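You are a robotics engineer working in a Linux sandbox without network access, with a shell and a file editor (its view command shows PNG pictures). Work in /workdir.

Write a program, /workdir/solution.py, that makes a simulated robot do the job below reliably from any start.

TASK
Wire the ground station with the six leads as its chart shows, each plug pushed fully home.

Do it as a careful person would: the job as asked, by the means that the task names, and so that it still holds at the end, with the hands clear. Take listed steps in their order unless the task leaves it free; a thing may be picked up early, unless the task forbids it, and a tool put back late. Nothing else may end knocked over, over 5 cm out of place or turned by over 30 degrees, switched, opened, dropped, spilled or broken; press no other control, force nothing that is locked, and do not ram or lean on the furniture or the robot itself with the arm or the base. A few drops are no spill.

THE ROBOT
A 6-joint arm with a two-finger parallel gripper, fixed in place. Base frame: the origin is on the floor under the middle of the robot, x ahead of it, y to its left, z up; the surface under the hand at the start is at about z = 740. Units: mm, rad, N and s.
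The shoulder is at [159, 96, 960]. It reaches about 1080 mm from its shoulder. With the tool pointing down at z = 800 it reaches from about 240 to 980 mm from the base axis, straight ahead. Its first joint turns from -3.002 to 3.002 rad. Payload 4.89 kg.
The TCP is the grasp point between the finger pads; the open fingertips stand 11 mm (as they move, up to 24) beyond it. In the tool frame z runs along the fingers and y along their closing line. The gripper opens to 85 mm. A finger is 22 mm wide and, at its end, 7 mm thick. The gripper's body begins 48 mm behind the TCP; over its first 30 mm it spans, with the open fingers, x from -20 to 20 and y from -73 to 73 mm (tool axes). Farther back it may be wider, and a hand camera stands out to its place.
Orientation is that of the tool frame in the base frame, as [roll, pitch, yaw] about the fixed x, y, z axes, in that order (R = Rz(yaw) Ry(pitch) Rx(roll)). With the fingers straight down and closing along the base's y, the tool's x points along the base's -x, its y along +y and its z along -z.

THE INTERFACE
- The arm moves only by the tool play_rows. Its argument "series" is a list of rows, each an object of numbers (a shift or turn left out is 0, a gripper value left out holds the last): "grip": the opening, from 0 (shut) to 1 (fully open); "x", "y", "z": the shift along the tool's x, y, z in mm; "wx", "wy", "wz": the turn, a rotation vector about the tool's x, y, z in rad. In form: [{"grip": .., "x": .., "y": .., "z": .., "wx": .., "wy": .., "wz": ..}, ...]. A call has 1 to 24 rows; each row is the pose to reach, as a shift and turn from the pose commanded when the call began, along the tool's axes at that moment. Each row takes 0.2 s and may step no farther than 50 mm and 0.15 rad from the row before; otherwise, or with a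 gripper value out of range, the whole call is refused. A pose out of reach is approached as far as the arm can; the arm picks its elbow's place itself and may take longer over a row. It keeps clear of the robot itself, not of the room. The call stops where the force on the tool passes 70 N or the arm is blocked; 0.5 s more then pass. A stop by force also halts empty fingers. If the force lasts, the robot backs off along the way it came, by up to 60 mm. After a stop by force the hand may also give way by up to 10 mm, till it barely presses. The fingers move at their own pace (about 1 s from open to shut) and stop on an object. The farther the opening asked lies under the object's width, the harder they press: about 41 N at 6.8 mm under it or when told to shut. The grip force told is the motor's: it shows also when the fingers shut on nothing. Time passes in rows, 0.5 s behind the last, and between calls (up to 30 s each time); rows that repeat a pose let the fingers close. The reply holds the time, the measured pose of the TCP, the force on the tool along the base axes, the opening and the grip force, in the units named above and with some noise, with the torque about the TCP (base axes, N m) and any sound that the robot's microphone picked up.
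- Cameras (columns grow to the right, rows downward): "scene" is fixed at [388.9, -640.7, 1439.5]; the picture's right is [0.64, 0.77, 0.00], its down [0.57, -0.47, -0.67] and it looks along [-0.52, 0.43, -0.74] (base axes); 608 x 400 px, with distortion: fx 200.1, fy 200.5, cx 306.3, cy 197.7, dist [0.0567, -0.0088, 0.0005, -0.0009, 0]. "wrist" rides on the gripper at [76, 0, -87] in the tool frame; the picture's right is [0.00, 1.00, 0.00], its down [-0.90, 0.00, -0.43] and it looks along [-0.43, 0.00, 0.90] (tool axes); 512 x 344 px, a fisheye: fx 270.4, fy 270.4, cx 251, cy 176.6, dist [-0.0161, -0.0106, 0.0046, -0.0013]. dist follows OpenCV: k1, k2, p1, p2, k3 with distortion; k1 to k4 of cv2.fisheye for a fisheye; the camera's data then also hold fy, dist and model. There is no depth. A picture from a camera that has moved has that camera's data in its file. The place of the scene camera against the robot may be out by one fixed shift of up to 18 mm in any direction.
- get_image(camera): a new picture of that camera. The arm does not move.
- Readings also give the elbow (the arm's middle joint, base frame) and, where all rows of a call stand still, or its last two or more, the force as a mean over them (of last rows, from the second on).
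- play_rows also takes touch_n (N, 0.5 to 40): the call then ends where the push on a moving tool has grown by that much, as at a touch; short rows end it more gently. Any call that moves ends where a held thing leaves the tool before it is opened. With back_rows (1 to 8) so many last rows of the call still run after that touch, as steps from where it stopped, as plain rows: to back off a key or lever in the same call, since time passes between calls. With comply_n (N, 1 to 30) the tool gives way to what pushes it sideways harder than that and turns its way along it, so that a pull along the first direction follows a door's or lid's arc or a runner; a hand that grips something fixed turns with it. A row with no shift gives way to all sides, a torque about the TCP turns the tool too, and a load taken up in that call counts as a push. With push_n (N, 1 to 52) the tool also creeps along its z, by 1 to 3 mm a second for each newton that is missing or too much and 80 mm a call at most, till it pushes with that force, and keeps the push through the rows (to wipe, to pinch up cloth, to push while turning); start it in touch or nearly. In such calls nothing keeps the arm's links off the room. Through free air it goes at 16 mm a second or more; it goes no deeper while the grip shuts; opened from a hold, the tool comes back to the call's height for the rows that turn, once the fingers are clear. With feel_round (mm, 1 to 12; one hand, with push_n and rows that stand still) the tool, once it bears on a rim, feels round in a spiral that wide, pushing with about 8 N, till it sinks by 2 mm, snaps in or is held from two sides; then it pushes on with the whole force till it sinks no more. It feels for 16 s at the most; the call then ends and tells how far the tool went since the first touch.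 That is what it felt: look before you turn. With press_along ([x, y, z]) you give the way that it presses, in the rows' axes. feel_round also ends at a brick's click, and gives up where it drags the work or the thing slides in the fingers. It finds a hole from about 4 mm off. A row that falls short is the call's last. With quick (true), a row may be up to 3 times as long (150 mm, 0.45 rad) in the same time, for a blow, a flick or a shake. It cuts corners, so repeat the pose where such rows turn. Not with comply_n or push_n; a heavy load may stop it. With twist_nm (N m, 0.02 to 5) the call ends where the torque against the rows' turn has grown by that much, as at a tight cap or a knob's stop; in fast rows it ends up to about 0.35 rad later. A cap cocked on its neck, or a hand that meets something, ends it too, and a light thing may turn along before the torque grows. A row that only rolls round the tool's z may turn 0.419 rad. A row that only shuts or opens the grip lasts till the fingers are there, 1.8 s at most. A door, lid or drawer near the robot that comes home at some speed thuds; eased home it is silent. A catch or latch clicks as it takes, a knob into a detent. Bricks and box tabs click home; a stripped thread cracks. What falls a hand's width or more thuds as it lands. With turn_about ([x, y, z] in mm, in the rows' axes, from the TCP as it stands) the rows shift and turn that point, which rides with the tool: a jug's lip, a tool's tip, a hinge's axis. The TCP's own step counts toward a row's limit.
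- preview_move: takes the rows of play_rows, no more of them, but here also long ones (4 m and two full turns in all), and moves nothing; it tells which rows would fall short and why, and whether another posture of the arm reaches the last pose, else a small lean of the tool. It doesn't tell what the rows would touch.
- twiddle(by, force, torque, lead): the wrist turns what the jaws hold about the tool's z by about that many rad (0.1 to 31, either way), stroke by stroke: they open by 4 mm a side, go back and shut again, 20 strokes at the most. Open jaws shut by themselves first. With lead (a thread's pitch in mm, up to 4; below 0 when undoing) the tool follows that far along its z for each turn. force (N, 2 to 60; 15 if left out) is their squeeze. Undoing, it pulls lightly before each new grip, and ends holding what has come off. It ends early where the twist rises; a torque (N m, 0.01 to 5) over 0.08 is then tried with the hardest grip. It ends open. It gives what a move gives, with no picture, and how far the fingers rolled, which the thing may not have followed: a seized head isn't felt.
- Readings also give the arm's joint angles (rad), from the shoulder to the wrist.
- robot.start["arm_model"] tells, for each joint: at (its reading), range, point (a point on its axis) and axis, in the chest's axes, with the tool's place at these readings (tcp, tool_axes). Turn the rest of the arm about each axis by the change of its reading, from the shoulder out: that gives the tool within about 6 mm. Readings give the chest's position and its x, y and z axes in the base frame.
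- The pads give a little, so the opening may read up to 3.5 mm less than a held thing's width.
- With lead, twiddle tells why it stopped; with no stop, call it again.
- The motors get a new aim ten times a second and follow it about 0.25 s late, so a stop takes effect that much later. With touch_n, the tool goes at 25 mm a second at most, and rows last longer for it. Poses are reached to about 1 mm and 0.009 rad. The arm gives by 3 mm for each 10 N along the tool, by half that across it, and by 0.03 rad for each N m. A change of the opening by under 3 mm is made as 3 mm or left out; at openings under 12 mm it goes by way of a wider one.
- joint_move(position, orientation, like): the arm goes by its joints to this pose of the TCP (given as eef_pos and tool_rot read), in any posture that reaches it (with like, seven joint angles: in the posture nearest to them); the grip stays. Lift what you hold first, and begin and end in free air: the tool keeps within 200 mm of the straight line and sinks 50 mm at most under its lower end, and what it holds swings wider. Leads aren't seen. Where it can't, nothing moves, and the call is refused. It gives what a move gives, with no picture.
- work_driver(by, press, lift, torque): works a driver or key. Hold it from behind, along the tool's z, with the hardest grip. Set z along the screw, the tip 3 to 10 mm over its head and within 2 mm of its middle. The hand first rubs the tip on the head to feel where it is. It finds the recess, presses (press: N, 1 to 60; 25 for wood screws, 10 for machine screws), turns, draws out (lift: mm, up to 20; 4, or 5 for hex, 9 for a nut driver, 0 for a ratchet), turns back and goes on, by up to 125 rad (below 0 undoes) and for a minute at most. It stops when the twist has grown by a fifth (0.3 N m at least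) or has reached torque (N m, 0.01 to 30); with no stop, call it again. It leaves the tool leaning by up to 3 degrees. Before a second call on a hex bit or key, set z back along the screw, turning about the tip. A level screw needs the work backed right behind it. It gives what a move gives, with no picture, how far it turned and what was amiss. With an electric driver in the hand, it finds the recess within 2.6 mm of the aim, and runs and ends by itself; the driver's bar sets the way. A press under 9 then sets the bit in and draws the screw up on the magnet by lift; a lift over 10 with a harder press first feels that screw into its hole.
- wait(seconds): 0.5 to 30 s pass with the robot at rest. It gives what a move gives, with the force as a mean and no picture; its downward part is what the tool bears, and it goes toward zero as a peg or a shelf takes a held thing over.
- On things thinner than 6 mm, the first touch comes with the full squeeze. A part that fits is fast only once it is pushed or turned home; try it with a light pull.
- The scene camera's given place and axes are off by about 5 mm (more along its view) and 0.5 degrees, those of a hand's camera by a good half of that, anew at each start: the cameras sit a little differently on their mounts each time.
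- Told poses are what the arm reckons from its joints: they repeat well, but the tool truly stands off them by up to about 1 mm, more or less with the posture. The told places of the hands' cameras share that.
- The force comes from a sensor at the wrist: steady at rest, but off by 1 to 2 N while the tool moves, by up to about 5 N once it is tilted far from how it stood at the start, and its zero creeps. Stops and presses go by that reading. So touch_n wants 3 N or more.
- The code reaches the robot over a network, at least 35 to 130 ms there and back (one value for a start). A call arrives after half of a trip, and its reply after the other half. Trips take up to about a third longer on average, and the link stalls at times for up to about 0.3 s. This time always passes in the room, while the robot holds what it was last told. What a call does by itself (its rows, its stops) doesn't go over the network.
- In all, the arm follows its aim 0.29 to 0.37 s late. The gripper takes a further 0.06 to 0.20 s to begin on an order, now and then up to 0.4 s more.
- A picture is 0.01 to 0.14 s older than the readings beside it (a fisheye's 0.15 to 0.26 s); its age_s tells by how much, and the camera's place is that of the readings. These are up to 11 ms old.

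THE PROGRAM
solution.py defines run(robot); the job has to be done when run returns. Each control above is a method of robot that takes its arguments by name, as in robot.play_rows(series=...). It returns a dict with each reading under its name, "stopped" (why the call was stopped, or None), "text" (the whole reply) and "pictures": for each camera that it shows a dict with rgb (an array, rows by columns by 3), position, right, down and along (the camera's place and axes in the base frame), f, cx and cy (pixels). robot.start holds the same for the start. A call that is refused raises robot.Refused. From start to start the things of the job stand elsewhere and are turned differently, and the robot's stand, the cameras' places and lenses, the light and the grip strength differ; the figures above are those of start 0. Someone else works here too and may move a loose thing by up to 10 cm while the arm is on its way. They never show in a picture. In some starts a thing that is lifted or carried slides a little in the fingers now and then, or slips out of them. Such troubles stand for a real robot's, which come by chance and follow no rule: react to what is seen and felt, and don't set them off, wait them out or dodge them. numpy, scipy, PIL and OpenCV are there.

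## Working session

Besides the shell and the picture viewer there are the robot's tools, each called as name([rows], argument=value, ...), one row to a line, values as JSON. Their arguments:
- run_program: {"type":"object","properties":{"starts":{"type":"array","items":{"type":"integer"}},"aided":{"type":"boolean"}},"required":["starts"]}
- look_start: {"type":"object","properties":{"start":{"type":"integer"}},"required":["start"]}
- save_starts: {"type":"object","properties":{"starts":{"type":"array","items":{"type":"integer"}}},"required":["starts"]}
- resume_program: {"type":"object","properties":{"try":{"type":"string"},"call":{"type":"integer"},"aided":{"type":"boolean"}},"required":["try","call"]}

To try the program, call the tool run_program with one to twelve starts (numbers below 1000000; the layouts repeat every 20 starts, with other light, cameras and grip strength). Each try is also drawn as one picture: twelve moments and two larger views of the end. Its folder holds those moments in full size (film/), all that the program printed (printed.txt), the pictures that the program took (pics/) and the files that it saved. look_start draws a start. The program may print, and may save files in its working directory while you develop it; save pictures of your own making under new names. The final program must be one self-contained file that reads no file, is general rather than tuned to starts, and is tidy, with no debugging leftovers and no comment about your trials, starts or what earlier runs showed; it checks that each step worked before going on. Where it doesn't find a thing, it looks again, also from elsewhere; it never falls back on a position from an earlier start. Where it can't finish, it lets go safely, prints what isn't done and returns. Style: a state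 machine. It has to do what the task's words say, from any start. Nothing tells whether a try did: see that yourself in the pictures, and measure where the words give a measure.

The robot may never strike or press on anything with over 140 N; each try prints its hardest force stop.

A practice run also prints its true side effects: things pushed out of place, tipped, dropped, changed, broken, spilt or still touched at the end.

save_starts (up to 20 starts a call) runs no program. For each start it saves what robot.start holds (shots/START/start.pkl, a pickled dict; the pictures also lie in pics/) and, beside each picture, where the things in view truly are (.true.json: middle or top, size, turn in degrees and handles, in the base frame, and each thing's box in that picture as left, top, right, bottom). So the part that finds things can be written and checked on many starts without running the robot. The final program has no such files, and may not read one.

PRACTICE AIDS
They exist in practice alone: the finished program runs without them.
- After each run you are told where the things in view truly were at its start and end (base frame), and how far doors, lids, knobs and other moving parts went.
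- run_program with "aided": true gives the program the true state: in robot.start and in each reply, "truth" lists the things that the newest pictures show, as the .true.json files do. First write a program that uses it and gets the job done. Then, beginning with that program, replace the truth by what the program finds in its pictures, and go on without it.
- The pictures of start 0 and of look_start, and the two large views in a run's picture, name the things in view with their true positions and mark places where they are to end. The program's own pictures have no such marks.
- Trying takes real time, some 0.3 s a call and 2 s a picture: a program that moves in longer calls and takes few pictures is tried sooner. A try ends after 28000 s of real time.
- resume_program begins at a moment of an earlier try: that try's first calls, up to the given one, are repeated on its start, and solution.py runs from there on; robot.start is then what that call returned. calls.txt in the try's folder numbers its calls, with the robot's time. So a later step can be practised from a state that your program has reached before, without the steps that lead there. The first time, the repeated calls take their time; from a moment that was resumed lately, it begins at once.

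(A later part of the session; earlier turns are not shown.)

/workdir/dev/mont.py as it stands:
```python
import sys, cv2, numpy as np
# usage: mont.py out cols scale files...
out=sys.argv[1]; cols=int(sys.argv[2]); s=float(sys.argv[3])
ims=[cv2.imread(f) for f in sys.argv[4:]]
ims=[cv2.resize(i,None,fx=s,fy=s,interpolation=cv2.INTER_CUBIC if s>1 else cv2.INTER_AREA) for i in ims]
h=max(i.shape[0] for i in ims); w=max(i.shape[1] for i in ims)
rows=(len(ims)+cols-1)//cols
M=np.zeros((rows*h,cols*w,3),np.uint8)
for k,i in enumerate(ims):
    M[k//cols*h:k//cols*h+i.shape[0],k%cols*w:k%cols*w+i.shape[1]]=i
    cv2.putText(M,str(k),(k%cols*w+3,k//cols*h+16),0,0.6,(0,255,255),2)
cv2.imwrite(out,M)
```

View /workdir/view/a.png

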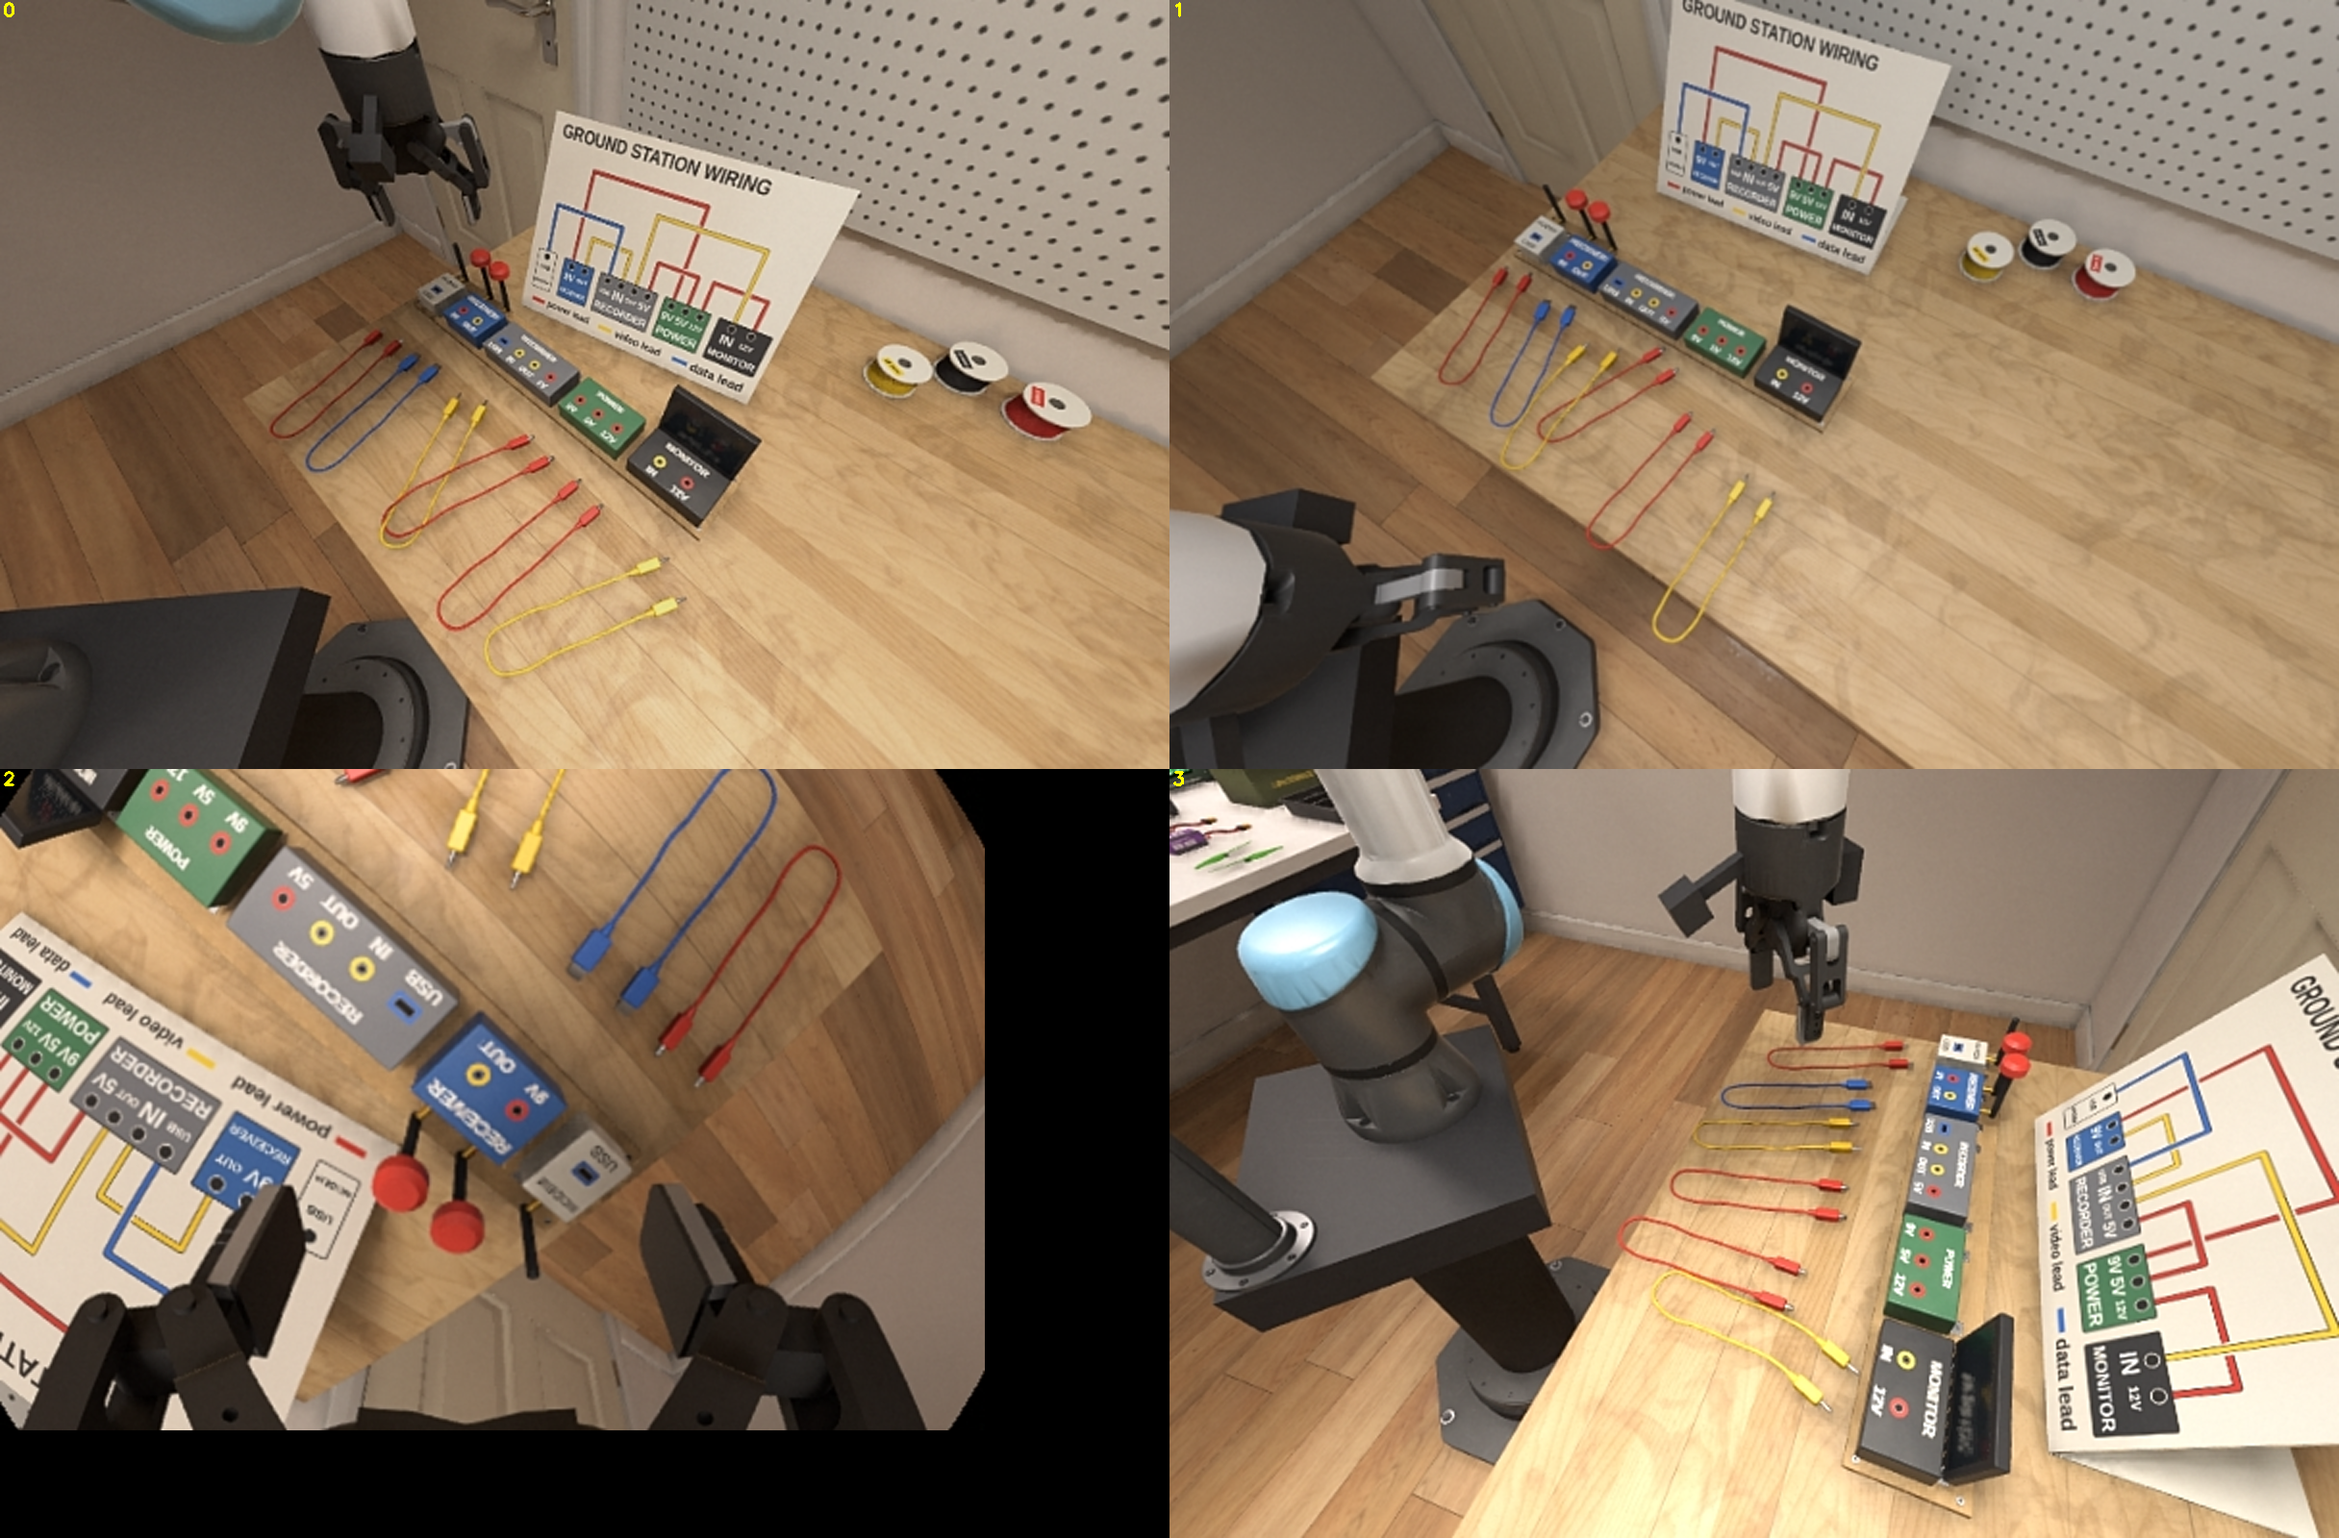

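```bash
cd /workdir; cat > dev/base.py <<'E'
import math, pickle
import numpy as np, cv2
from scipy.spatial.transform import Rotation as Rot
UP=np.array([0,0,1.0])
def unit(v):
    v=np.asarray(v,float); return v/np.linalg.norm(v)
def rotv(v): return Rot.from_rotvec(np.asarray(v,float)).as_matrix()
def tool_frame(heading, tilt):
    """fingers down, leaning by tilt so that they point toward heading; camera on the rear/upper side"""
    h=np.array([math.cos(heading),math.sin(heading),0]); y=np.cross(UP,h)
    z=h*math.sin(tilt)-UP*math.cos(tilt)
    return np.column_stack([np.cross(y,z),y,z])
class Cam:
    def __init__(s,p):
        s.rgb=p.get('rgb'); s.pos=np.array(p['position'],float)
        s.R=np.column_stack([p['right'],p['down'],p['along']]).astype(float)
        s.f=np.array([p['f'],p.get('fy',p['f'])]); s.c=np.array([p['cx'],p['cy']]); s.k=np.array(p['dist'],float); s.fish=p['model']=='fisheye'
    def project(s,P):
        q=(np.asarray(P,float)-s.pos)@s.R
        if s.fish:
            r=np.hypot(q[...,0],q[...,1])+1e-9; t=np.arctan2(r,q[...,2]); t2=t*t
            td=t*(1+t2*(s.k[0]+t2*(s.k[1]+t2*(s.k[2]+t2*s.k[3]))))
            return q[...,:2]*(td/r)[...,None]*s.f+s.c
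        x=q[...,0]/q[...,2]; y=q[...,1]/q[...,2]; r2=x*x+y*y; k=s.k
        g=1+r2*(k[0]+r2*(k[1]+r2*k[4]))
        return np.stack([x*g+2*k[2]*x*y+k[3]*(r2+2*x*x),y*g+k[2]*(r2+2*y*y)+2*k[3]*x*y],-1)*s.f+s.c
    def ray(s,px):
        m=(np.asarray(px,float)-s.c)/s.f
        if s.fish:
            td=np.hypot(m[...,0],m[...,1])+1e-9; t=td.copy()
            for _ in range(8):
                t2=t*t; t=td/(1+t2*(s.k[0]+t2*(s.k[1]+t2*(s.k[2]+t2*s.k[3]))))
            q=np.concatenate([m*(np.sin(t)/td)[...,None],np.cos(t)[...,None]],-1)
        else:
            u=cv2.undistortPoints(m.reshape(-1,1,2),np.eye(3),s.k).reshape(m.shape)
            q=np.concatenate([u,np.ones(m.shape[:-1]+(1,))],-1); q/=np.linalg.norm(q,axis=-1,keepdims=True)
        return q@s.R.T
    def at_z(s,px,z):
        d=s.ray(px); return s.pos+d*((z-s.pos[2])/d[...,2])[...,None]
class Arm:
    def __init__(s,robot):
        s.robot=robot; s.take(robot.start); s.cp,s.cR=s.p.copy(),s.R.copy(); s.n=0
    def take(s,r):
        s.r=r; s.p=np.array(r['eef_pos'],float); s.R=Rot.from_euler('xyz',r['tool_rot']).as_matrix(); s.F=np.array(r['contact_force']); s.w=r['gripper_width']
    def play(s,poses,grip=None,**kw):
        rows=[]
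        for p,R in poses:
            d=s.cR.T@(p-s.cp); w=Rot.from_matrix(s.cR.T@R).as_rotvec()
            row=dict(x=d[0],y=d[1],z=d[2],wx=w[0],wy=w[1],wz=w[2]); row={k:float(v) for k,v in row.items()}
            if grip is not None: row['grip']=float(grip)
            rows.append(row)
        r=s.robot.play_rows(series=rows,**kw); s.take(r)
        if r['stopped']: s.cp,s.cR=s.p.copy(),s.R.copy()
        else: s.cp,s.cR=poses[-1][0].copy(),poses[-1][1].copy()
        return r
    def move(s,p,R=None,step=45,turn=0.14,grip=None,hold=0,**kw):
        p=np.asarray(p,float); R=s.cR if R is None else R
        p0,R0=s.cp.copy(),s.cR.copy(); w=Rot.from_matrix(R@R0.T).as_rotvec()
        n=max(1,math.ceil(np.linalg.norm(p-p0)/step),math.ceil(np.linalg.norm(w)/turn))
        poses=[(p0+(p-p0)*k/n,rotv(w*k/n)@R0) for k in range(1,n+1)]+[(p,R)]*hold
        for i in range(0,len(poses),24):
            r=s.play(poses[i:i+24],grip,**kw)
            if r['stopped']: break
        return r
    def look(s,cam='wrist'):
        r=s.robot.get_image(camera=cam); s.take(r) if 'eef_pos' in r else None
        return Cam(r['pictures'][cam])
E
cat > dev/e1.py <<'E'
def run(robot):
    a=Arm(robot); print([m for m in dir(robot) if not m.startswith('_')])
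    c=Cam(robot.start['pictures']['wrist'])
    A=c.at_z(np.array([638/2.5,425/2.5]),775); B=c.at_z(np.array([207/2.5,39/2.5]),775)
    print(A,B)
    v=unit(A-B); u=np.array([v[1],-v[0],0]); h=math.atan2(u[1],u[0])
    out=[]
    def shot():
        r=robot.get_image(camera='wrist'); out.append(r)
    r=a.move(A-v*220-u*20+UP*280,tool_frame(h,-0.3),hold=2); print(r['text']); print(r.keys(), r['pictures'].keys()); shot(); print(out[-1]['text'],out[-1].keys())
    for k in (0,100,200,300,400):
        r=a.move(A-v*k+UP*70-u*5,tool_frame(h,-0.2),hold=2); shot()
        print(r['eef_pos'],a.cp,r['stopped'],r['joint angles'],r['time'])
    for k in (400,300,200,100,0):
        r=a.move(A-v*k+UP*30-u*90,tool_frame(h,-0.2),hold=2); shot()
        print(r['eef_pos'],a.cp,r['stopped'],r['joint angles'],r['time'])
    r=a.move(A-v*200+UP*200-u*100,tool_frame(h,0.6),hold=2); shot()
    pickle.dump(out,open('e1.pkl','wb'))
E
cat dev/base.py dev/e1.py > solution.py
```

```text
(no output)
```

run_program(starts=[0], aided=true)

```text
start 0: the program ran to its end; ended at 24 s after 24 calls; force stops 0; side effects: none; picture: runs/003_start0/film.png
truly, at the start (base frame, mm): power lead middle [472.0, -188.0, 743.0]; power plug middle [583.0, -222.0, 746.0], turned 62.0 degrees; power plug middle [562.0, -261.0, 746.0], turned 62.0 degrees; power lead middle [273.0, -443.0, 743.0]; power plug middle [382.0, -473.0, 746.0], turned 70.0 degrees; power plug middle [367.0, -515.0, 746.0], turned 70.0 degrees; power lead middle [175.0, -444.0, 743.0]; power plug middle [284.0, -483.0, 746.0], turned 59.0 degrees; power plug middle [262.0, -521.0, 746.0], turned 59.0 degrees; video lead middle [349.0, -299.0, 743.0]; video plug middle [433.0, -381.0, 746.0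], turned 35.0 degrees; video plug middle [397.0, -407.0, 746.0], turned 35.0 degrees; video lead middle [101.0, -528.0, 743.0]; video plug middle [207.0, -581.0, 746.0], turned 53.0 degrees; video plug middle [180.0, -616.0, 746.0], turned 53.0 degrees; data lead middle [424.0, -258.0, 742.0]
truly, at the end (base frame, mm): power lead middle [472.0, -188.0, 743.0]; power plug middle [583.0, -222.0, 746.0], turned 62.0 degrees; power plug middle [562.0, -261.0, 746.0], turned 62.0 degrees; power lead middle [273.0, -443.0, 743.0]; power plug middle [382.0, -473.0, 746.0], turned 70.0 degrees; power plug middle [367.0, -515.0, 746.0], turned 70.0 degrees; power lead middle [175.0, -444.0, 743.0]; power plug middle [284.0, -483.0, 746.0], turned 59.0 degrees; power plug middle [262.0, -521.0, 746.0], turned 59.0 degrees; video lead middle [349.0, -299.0, 743.0]; video plug middle [433.0, -381.0, 746.0], turned 35.0 degrees; video plug middle [397.0, -407.0, 746.0], turned 35.0 degrees; video lead middle [101.0, -528.0, 743.0]; video plug middle [207.0, -581.0, 746.0], turned 53.0 degrees; video plug middle [180.0, -616.0, 746.0], turned 53.0 degrees; data lead middle [424.0, -258.0, 742.0]
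['Refused', 'start']
[ 657.45316298 -306.34360392  775.        ] [ 370.68068211 -595.46118193  775.        ]
time: 2.3
eef_pos: [488.5, -448.4, 1054.9]
tool_rot: [-3.142, -0.302, 2.36]
contact_force: [0.1, -0.1, -0.3]
mean force: [-0.2, -0.07, -0.13]
wrist_torque: [0.04, 0.01, 0.0]
gripper_width: 85.2
grip_force: 0.0
joint angles: [-1.0, 0.469, 0.0, 1.162, 1.337, 1.635, -0.209]
elbow: [170.1, -157.9, 1339.1]
joints allow a turn about the tool's z of: [3.142, -2.793]
chest position: [0.2, -0.1, 960.0]
chest axes: [[1.0, 0.0, 0.0], [0.0, 1.0, 0.0], [0.0, 0.0, 1.0]]
dict_keys(['stopped', 'text', 'time', 'eef_pos', 'tool_rot', 'contact_force', 'mean force', 'wrist_torque', 'gripper_width', 'grip_force', 'joint angles', 'elbow', "joints allow a turn about the tool's z of", 'chest position', 'chest axes', 'truth', 'pictures']) dict_keys([])
taken dict_keys(['stopped', 'text', 'taken', 'truth', 'pictures'])
[653.6, -302.8, 844.9] [ 653.90326137 -302.82249634  845.        ] None [-0.682, 0.661, 0.0, 1.428, 1.888, 1.55, 0.098] 5.0
[583.4, -373.3, 845.3] [ 583.48110995 -373.82052864  845.        ] None [-0.827, 0.616, 0.0, 1.506, 1.92, 1.578, -0.045] 6.8
[513.2, -445.1, 844.9] [ 513.05895853 -444.81856093  845.        ] None [-0.974, 0.602, 0.0, 1.531, 1.936, 1.607, -0.19] 8.6
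[443.2, -515.9, 844.9] [ 442.6368071  -515.81659322  845.        ] None [-1.117, 0.616, 0.0, 1.508, 1.934, 1.635, -0.33] 10.4
[372.3, -587.0, 844.8] [ 372.21465568 -586.81462551  845.        ] None [-1.251, 0.66, 0.0, 1.435, 1.913, 1.66, -0.463] 12.2
[312.4, -527.3, 804.5] [ 311.86632824 -526.9557968   805.        ] None [-1.314, 0.559, 0.0, 1.742, 2.126, 1.67, -0.524] 14.1
[382.5, -456.1, 804.7] [ 382.28847966 -455.95776451  805.        ] None [-1.166, 0.513, 0.0, 1.817, 2.143, 1.644, -0.377] 15.9
[452.6, -385.1, 804.4] [ 452.71063108 -384.95973222  805.        ] None [-1.002, 0.497, 0.0, 1.841, 2.142, 1.613, -0.218] 17.7
[523.2, -314.0, 804.5] [ 523.1327825  -313.96169993  805.        ] None [-0.834, 0.513, 0.0, 1.813, 2.126, 1.58, -0.052] 19.5
[593.6, -243.0, 804.9] [ 593.55493392 -242.96366764  805.        ] None [-0.668, 0.557, 0.0, 1.735, 2.093, 1.546, 0.11] 21.4
```

```bash
cd /workdir; ls runs/003_start0 runs/003_start0/pics; python3 dev/mont.py view/a.png 3 1.2 runs/003_start0/pics/0{0[1-9],1*,2*}_wrist.png
```

```text
runs/003_start0:
calls.txt
e1.pkl
film
film.png
pics
printed.txt
solution.py

runs/003_start0/pics:
000_scene.json
000_scene.png
000_wrist.json
000_wrist.png
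002_wrist.json
002_wrist.png
004_wrist.json
004_wrist.png
007_wrist.json
007_wrist.png
009_wrist.json
009_wrist.png
012_wrist.json
012_wrist.png
014_wrist.json
014_wrist.png
016_wrist.json
016_wrist.png
019_wrist.json
019_wrist.png
021_wrist.json
021_wrist.png
023_wrist.json
023_wrist.png
026_wrist.json
026_wrist.png
028_wrist.json
028_wrist.png
```

View /workdir/view/a.png

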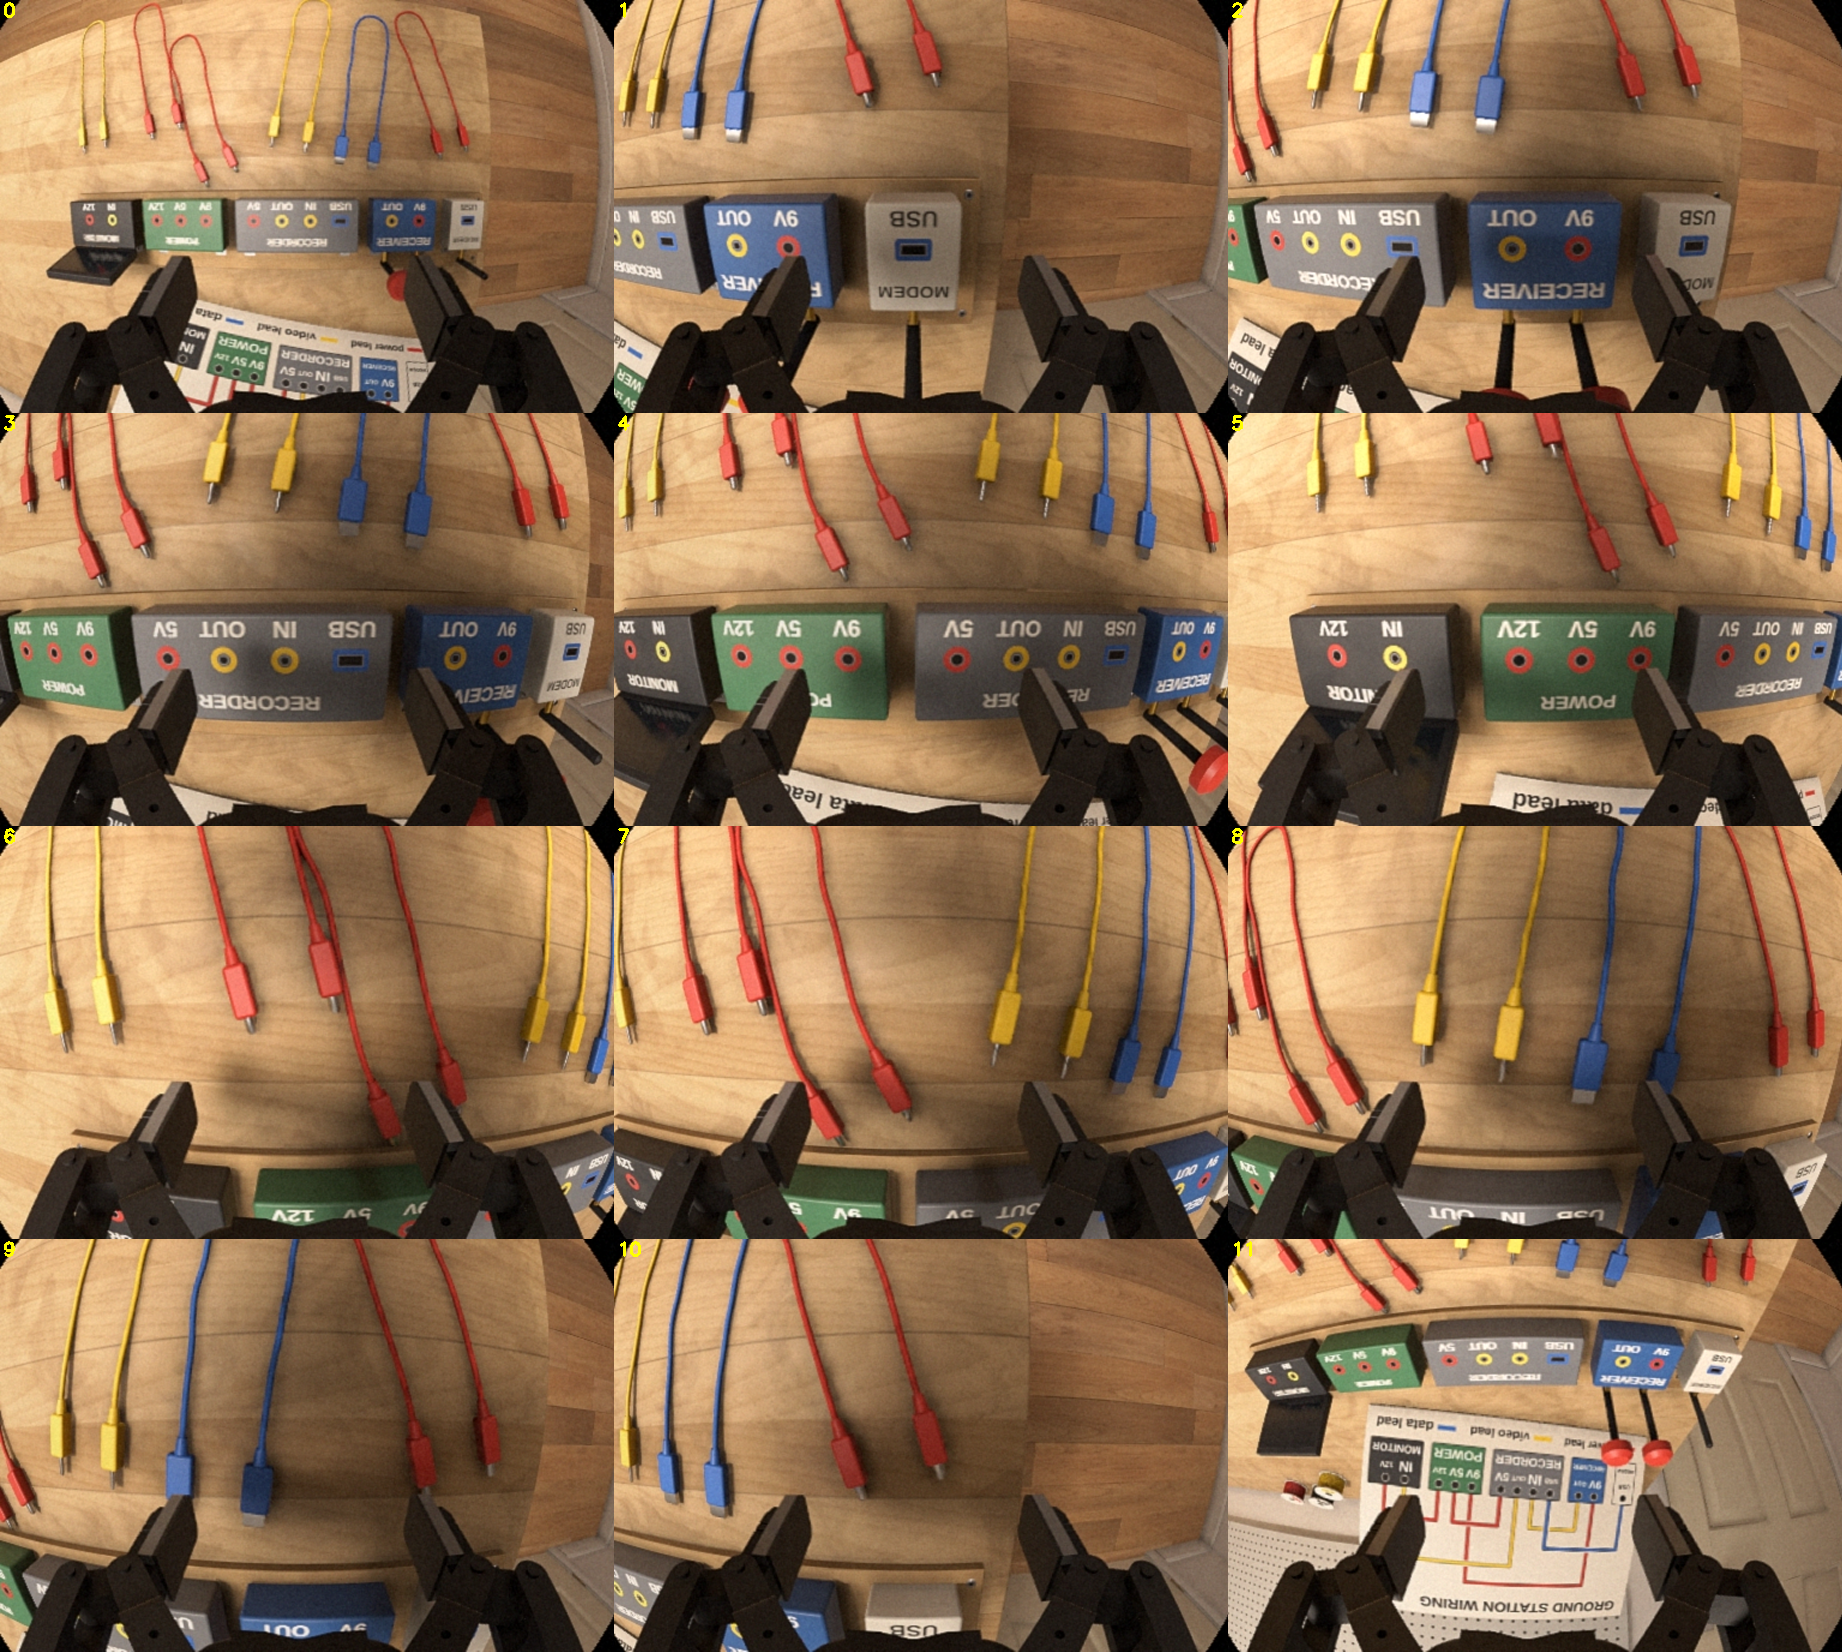

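```bash
cd /workdir; cat > dev/t1.py <<'E'
import sys; sys.path.insert(0,'dev')
from base import *
o=pickle.load(open('runs/003_start0/e1.pkl','rb'))
C=[Cam(r['pictures']['wrist']) for r in o]
def crop(i,x,y,w=60,h=70,s=7):
    im=C[i].rgb[max(0,y-h//2):max(0,y-h//2)+h,x-w//2:x+w//2]
    return cv2.resize(im,None,fx=s,fy=s,interpolation=cv2.INTER_CUBIC)[...,::-1]
r1=np.hstack([crop(1,249,205),crop(3,292,205),crop(3,236,205),crop(4,194,205)])
r2=np.hstack([crop(8,300,198),crop(8,233,175),crop(7,230,215),crop(2,218,82)])
cv2.imwrite('view/a.png',np.vstack([r1,r2]))
for t in o[1]['truth']: print(t)
print([t for t in o[8]['truth'] if 'data' in t['name']])
E
python3 dev/t1.py
```

```text
{'name': 'power lead', 'centre': [472.0, -188.0, 743.0], 'corners': [[413.0, -136.0, 742.0], [397.0, -166.0, 742.0], [543.0, -250.0, 746.0], [564.0, -212.0, 746.0]], 'top_z': 746.0}
{'name': 'power plug', 'centre': [583.0, -222.0, 746.0], 'size': [12.0, 12.0, 46.0], 'yaw': 62.0, 'tilt': 90, 'foot_top_z': [740.0, 752.0]}
{'name': 'power plug', 'centre': [562.0, -261.0, 746.0], 'size': [12.0, 12.0, 46.0], 'yaw': 62.0, 'tilt': 90, 'foot_top_z': [740.0, 752.0]}
{'name': 'power lead', 'centre': [273.0, -443.0, 743.0], 'corners': [[211.0, -391.0, 742.0], [198.0, -418.0, 742.0], [346.0, -507.0, 746.0], [361.0, -466.0, 746.0]], 'top_z': 746.0}
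{'name': 'power plug', 'centre': [382.0, -473.0, 746.0], 'size': [12.0, 12.0, 46.0], 'yaw': 70.0, 'tilt': 90, 'foot_top_z': [740.0, 752.0]}
{'name': 'power plug', 'centre': [367.0, -515.0, 746.0], 'size': [12.0, 12.0, 46.0], 'yaw': 70.0, 'tilt': 90, 'foot_top_z': [740.0, 752.0]}
{'name': 'power lead', 'centre': [175.0, -444.0, 743.0], 'corners': [[118.0, -390.0, 742.0], [101.0, -419.0, 742.0], [243.0, -510.0, 746.0], [265.0, -472.0, 746.0]], 'top_z': 746.0}
{'name': 'power plug', 'centre': [284.0, -483.0, 746.0], 'size': [12.0, 12.0, 46.0], 'yaw': 59.0, 'tilt': 90, 'foot_top_z': [740.0, 752.0]}
{'name': 'power plug', 'centre': [262.0, -521.0, 746.0], 'size': [12.0, 12.0, 46.0], 'yaw': 59.0, 'tilt': 90, 'foot_top_z': [740.0, 752.0]}
{'name': 'video lead', 'centre': [349.0, -299.0, 743.0], 'corners': [[291.0, -246.0, 742.0], [383.0, -387.0, 746.0], [419.0, -361.0, 746.0], [319.0, -226.0, 742.0]], 'top_z': 746.0}
{'name': 'video plug', 'centre': [433.0, -381.0, 746.0], 'size': [12.0, 12.0, 51.0], 'yaw': 35.0, 'tilt': 90, 'foot_top_z': [740.0, 752.0]}
{'name': 'video plug', 'centre': [397.0, -407.0, 746.0], 'size': [12.0, 12.0, 51.0], 'yaw': 35.0, 'tilt': 90, 'foot_top_z': [740.0, 752.0]}
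{'name': 'video lead', 'centre': [101.0, -528.0, 743.0], 'corners': [[51.0, -468.0, 742.0], [31.0, -495.0, 742.0], [161.0, -601.0, 746.0], [188.0, -566.0, 746.0]], 'top_z': 746.0}
{'name': 'video plug', 'centre': [207.0, -581.0, 746.0], 'size': [12.0, 12.0, 51.0], 'yaw': 53.0, 'tilt': 90, 'foot_top_z': [740.0, 752.0]}
{'name': 'video plug', 'centre': [180.0, -616.0, 746.0], 'size': [12.0, 12.0, 51.0], 'yaw': 53.0, 'tilt': 90, 'foot_top_z': [740.0, 752.0]}
{'name': 'data lead', 'centre': [424.0, -258.0, 742.0], 'corners': [[366.0, -207.0, 742.0], [462.0, -345.0, 744.0], [497.0, -318.0, 744.0], [392.0, -188.0, 742.0]], 'top_z': 744.0}
[{'name': 'data lead', 'centre': [424.0, -258.0, 742.0], 'corners': [[366.0, -207.0, 742.0], [462.0, -345.0, 744.0], [497.0, -318.0, 744.0], [392.0, -188.0, 742.0]], 'top_z': 744.0}]
```

View /workdir/view/a.png

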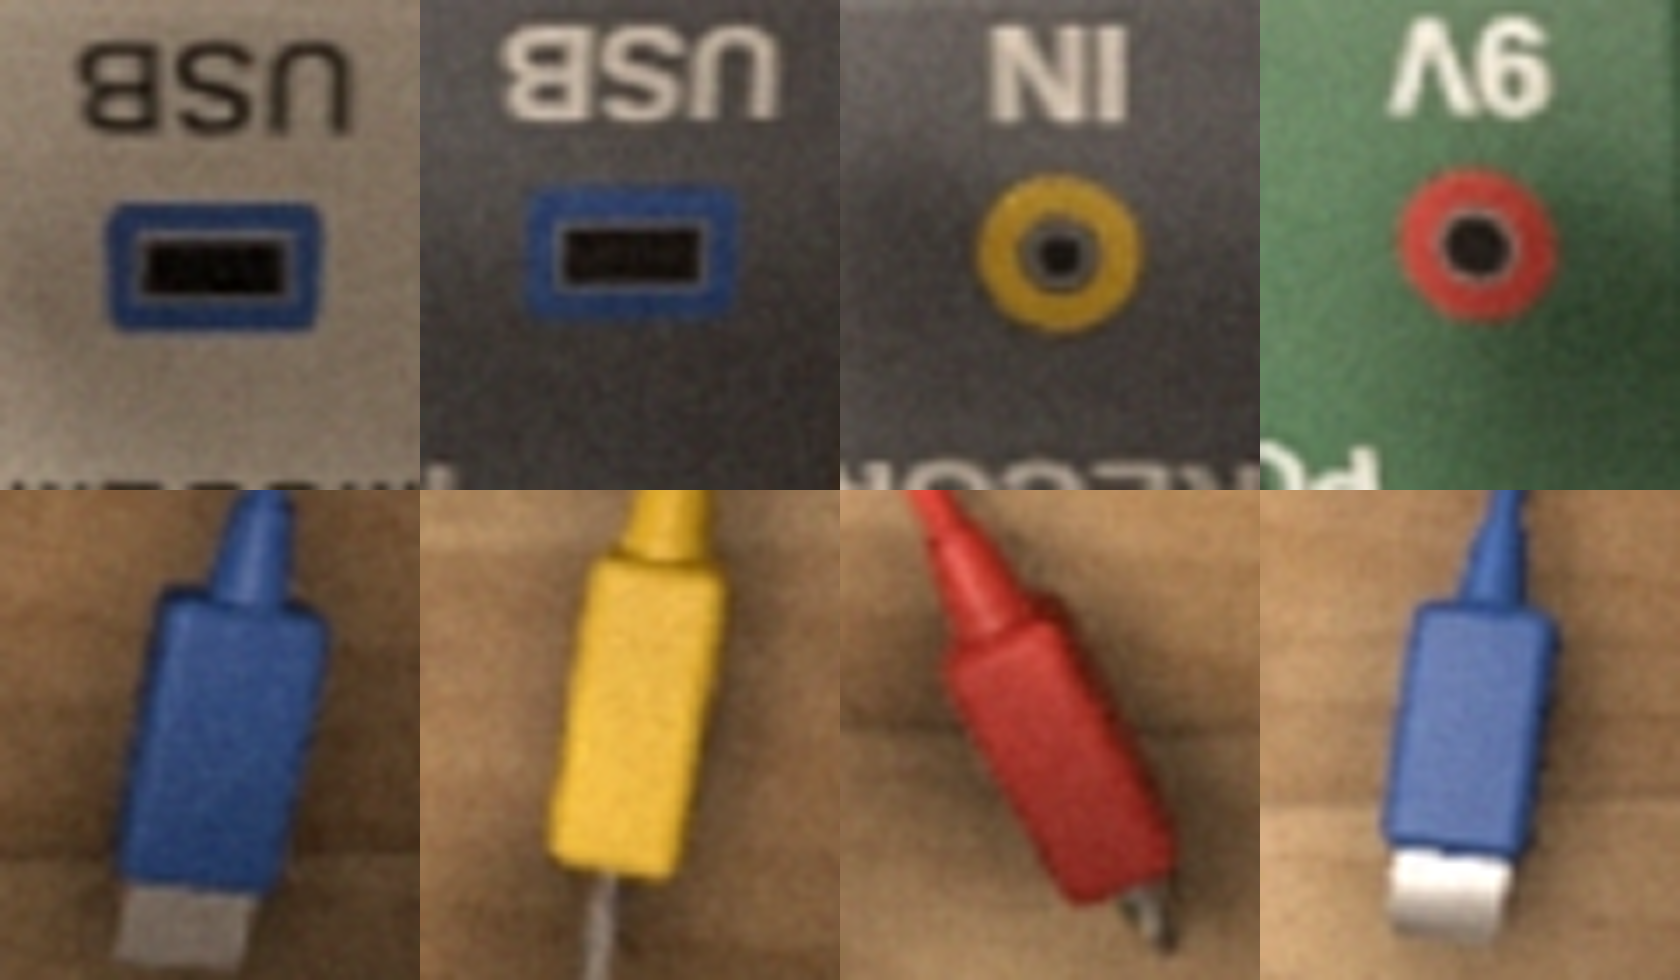

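```bash
cd /workdir; cat > dev/t2.py <<'E'
import sys; sys.path.insert(0,'dev')
from base import *
from scipy.optimize import least_squares
o=pickle.load(open('runs/003_start0/e1.pkl','rb'))
C=[Cam(r['pictures']['wrist']) for r in o]
def tri(obs):
    A=np.zeros((3,3));b=np.zeros(3)
    for i,px in obs:
        d=C[i].ray(np.array(px,float)); M=np.eye(3)-np.outer(d,d); A+=M; b+=M@C[i].pos
    P=np.linalg.solve(A,b); return P,[np.round(C[i].project(P)-px,1) for i,px in obs]
def m(i,x,y): return (i,((x-i%3*614)/1.2-0.1,(y-i//3*413)/1.2-0.1))
S={'mUSB':[m(1,913,250),m(2,1694,245),m(3,571,652),m(0,468,220)],
'r9':[m(1,788,246),m(2,1577,249),m(3,503,656),m(0,419,220)],
'rOUT':[m(1,736,245),m(2,1512,249),m(3,455,657),m(0,391,220)],
'USB':[m(2,1402,246),m(3,350,660),m(4,1116,655),m(0,340,221)],
'IN':[m(2,1350,244),m(3,284,660),m(4,1068,657)],
'OUT':[m(2,1310,242),m(3,223,660),m(4,1016,658)],
'5V':[m(2,1277,241),m(3,168,659),m(4,957,659)],
'p9':[m(3,89,655),m(4,847,659),m(5,1640,659)],
'p5':[m(3,54,653),m(4,790,658),m(5,1580,659)],
'p12':[m(3,26,651),m(4,741,656),m(5,1519,659)],
'mIN':[m(4,663,652),m(5,1394,657),m(0,112,220)],
'm12':[m(4,634,650),m(5,1336,656),m(0,89,219)]}
P={k:tri(v) for k,v in S.items()}
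A=P['mUSB'][0]; v=unit((A-P['m12'][0])*[1,1,0]); u=np.array([v[1],-v[0],0])
def loc(p): return np.round([(p-A)@u,(p-A)@v,p[2]],1)
for k,(p,e) in P.items(): print(k,np.round(p,1),loc(p),e)
# ortho views
def ortho(i,z,u0,u1,v0,v1,s):
    U,V=np.meshgrid(np.arange(u0,u1,1/s),np.arange(v0,v1,1/s),indexing='ij')
    W=A*[1,1,0]+U[...,None]*u+V[...,None]*v+UP*z
    px=C[i].project(W).astype(np.float32)
    return cv2.remap(C[i].rgb,px[...,0],px[...,1],cv2.INTER_CUBIC)
a=ortho(0,740,-350,150,-560,100,2)
for x in range(-550,100,50): cv2.line(a,((x+560)*2,0),((x+560)*2,15),(0,0,0)); cv2.putText(a,str(x),((x+560)*2,28),0,0.5,(0,0,0))
for x in range(-350,150,50): cv2.line(a,(0,(x+350)*2),(15,(x+350)*2),(0,0,0)); cv2.putText(a,str(x),(18,(x+350)*2),0,0.5,(0,0,0))
cv2.imwrite('view/a.png',a[...,::-1])
for n,ob in {'antR':[m(11,1657,1450),m(4,1210,770)],'antL':[m(11,1617,1450),m(0,402,286)],'antM':[m(11,1710,1447),m(0,486,277),m(3,598,760)],
 'scrL':[m(11,1258,1452),m(0,47,274)],'scrR':[m(11,1320,1456),m(0,120,284)],'chartBL':[m(11,1368,1405),m(5,1497,775)],'boardR':[m(1,980,178),m(10,983,1563)],
 'boxfr':[m(3,140,612),m(4,918,610)],'boxback':[m(3,140,712),m(4,917,718)]}.items():
    p,e=tri(ob); print(n,loc(p),e)
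print(A,u,v)
E
python3 dev/t2.py
```

```text
mUSB [ 654.2 -306.1  779.5] [  0.    0.  779.5] [array([ 0.1, -1. ]), array([-0.6,  0.2]), array([ 0.3, -0.4]), array([0.1, 0.6])]
r9 [ 603.3 -356.9  779.9] [ -0.8 -72.  779.9] [array([-0.5,  0.1]), array([ 0.2, -1.1]), array([-0.5, -0.5]), array([0.4, 0.7])]
rOUT [ 577.8 -382.7  779.2] [  -0.8 -108.2  779.2] [array([-0.1, -0.9]), array([-0.9, -1.1]), array([-0.7,  0.3]), array([0.8, 0.8])]
USB [ 533.  -428.1  778.9] [  -1.  -172.   778.9] [array([-0.5, -0.2]), array([-0.5, -0.1]), array([-0.4,  0. ]), array([0.7, 0.1])]
IN [ 507.8 -453.7  778.7] [  -1.1 -208.   778.7] [array([ 0.2, -0.2]), array([-0.3,  0.1]), array([0.1, 0.1])]
OUT [ 484.  -477.7  779. ] [  -1.3 -241.7  779. ] [array([ 0. , -0.2]), array([ 0. , -0.4]), array([-0. ,  0.6])]
5V [ 460.4 -501.9  779.1] [  -1.2 -275.5  779.1] [array([ 0.2, -0.7]), array([-0.2, -0.2]), array([0.1, 1.1])]
p9 [ 417.8 -544.8  778. ] [  -1.5 -336.   778. ] [array([-0.2, -0.3]), array([0.4, 0.2]), array([-0.3,  0.1])]
p5 [ 393.3 -569.6  777.6] [  -1.7 -370.8  777.6] [array([ 0.1, -0.5]), array([-0.1, -0.2]), array([-0. ,  0.9])]
p12 [ 369.4 -593.3  778.2] [  -2.1 -404.5  778.2] [array([ 0.1, -0.6]), array([-0.1, -0.2]), array([-0.1,  0.9])]
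mIN [ 317.6 -646.5  775.7] [  -1.8 -478.8  775.7] [array([-0.1, -0.6]), array([-0.3,  0.5]), array([0.2, 0.1])]
m12 [ 285.6 -681.7  769.1] [  -0.  -526.3  769.1] [array([-1. , -1.1]), array([-0.2, -1.1]), array([0.6, 1.1])]
antR [ 97.9 -49.6 818.9] [array([-0.4, -2.1]), array([1.2, 2.1])]
antL [  58.6 -111.6  845.2] [array([0.1, 0. ]), array([-0., -0.])]
antM [ 57.3  -1.7 841.3] [array([ 0.2, -0.5]), array([-0.3,  0.1]), array([0.4, 0.6])]
scrL [  60.8 -559.2  847.1] [array([-0.6,  0.1]), array([0.6, 0.3])]
scrR [  57.9 -429.8  853.4] [array([ 2.2, -0. ]), array([-2. , -1.1])]
chartBL [ 110.1 -424.8  742.4] [array([-0.1,  0. ]), array([0.2, 0. ])]
boardR [-32.6  43.6 737.2] [array([-0.1,  0.1]), array([ 0. , -0.1])]
boxfr [ -26.7 -296.8  767.2] [array([ 0.1, -0.2]), array([-0.1,  0.2])]
boxback [  31.5 -297.6  785.9] [array([ 0.1, -0.7]), array([-0.1,  0.8])]
[ 654.23880863 -306.09389863  779.54600752] [ 0.71367676 -0.70047519  0.        ] [0.70047519 0.71367676 0.        ]
```

View /workdir/view/a.png

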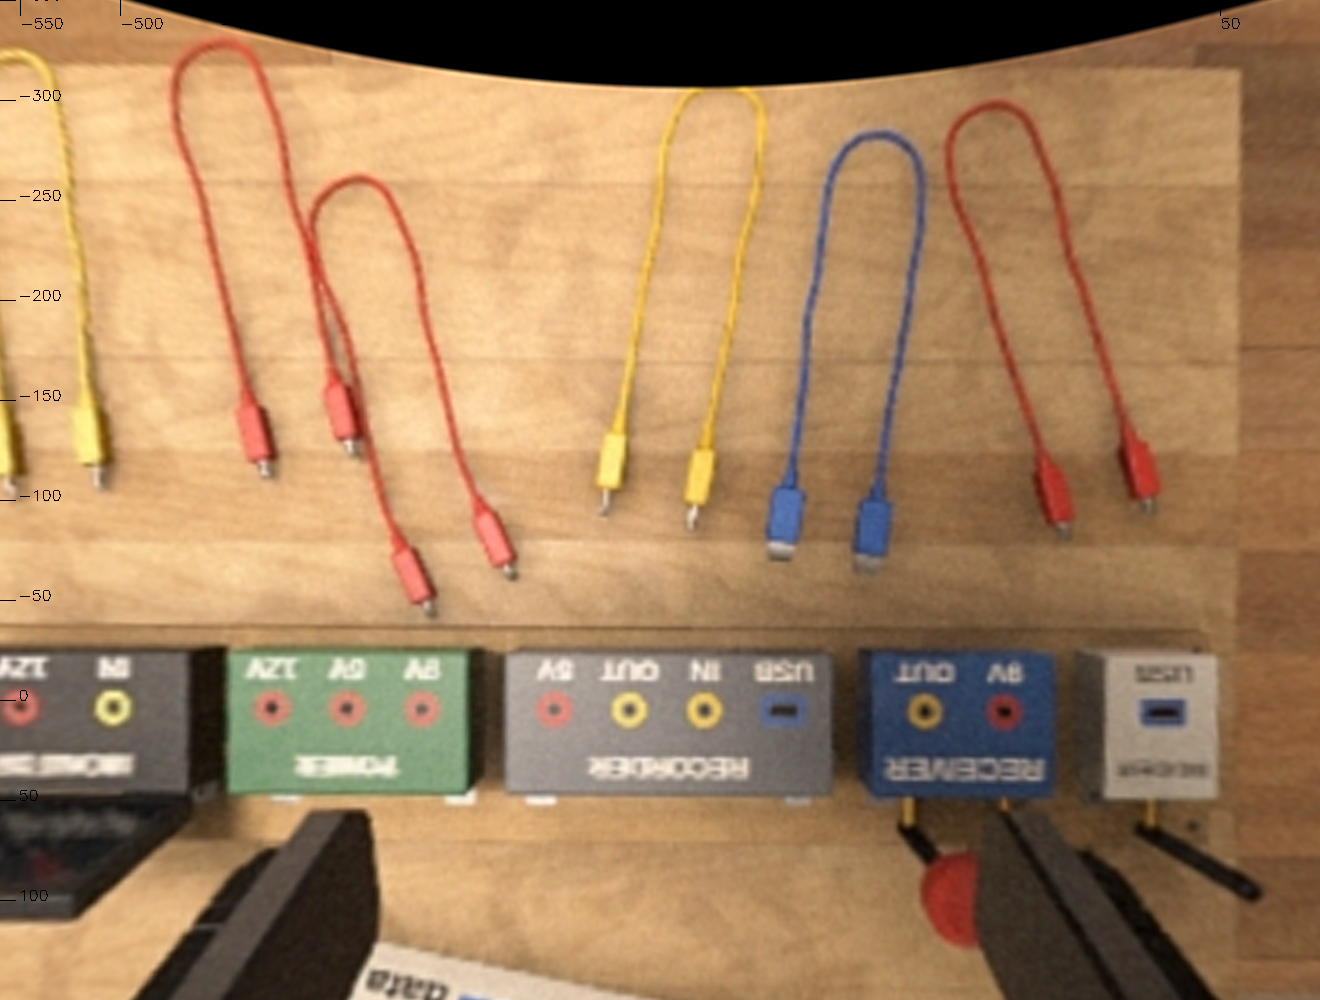

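```bash
cd /workdir; ls runs/003_start0/film; python3 -c "
import cv2,glob
print(cv2.imread('runs/003_start0/film.png').shape,[cv2.imread(f).shape for f in sorted(glob.glob('runs/003_start0/film/*'))])"; head -8 runs/003_start0/calls.txt | cut -c1-300
```

```text
00_0s.png
01_0s.png
02_5s.png
03_5s.png
04_10s.png
05_10s.png
06_16s.png
07_16s.png
08_21s.png
09_21s.png
10_24s.png
11_24s.png
(1000, 1280, 3) [(400, 640, 3), (400, 640, 3), (400, 640, 3), (400, 640, 3), (400, 640, 3), (400, 640, 3), (400, 640, 3), (400, 640, 3), (400, 640, 3), (400, 640, 3), (400, 640, 3), (400, 640, 3)]
1 2.3 s play_rows
2 2.4 s get_image
3 5.0 s play_rows
4 5.0 s get_image
5 6.8 s play_rows
6 6.8 s get_image
7 8.6 s play_rows
8 8.7 s get_image
```

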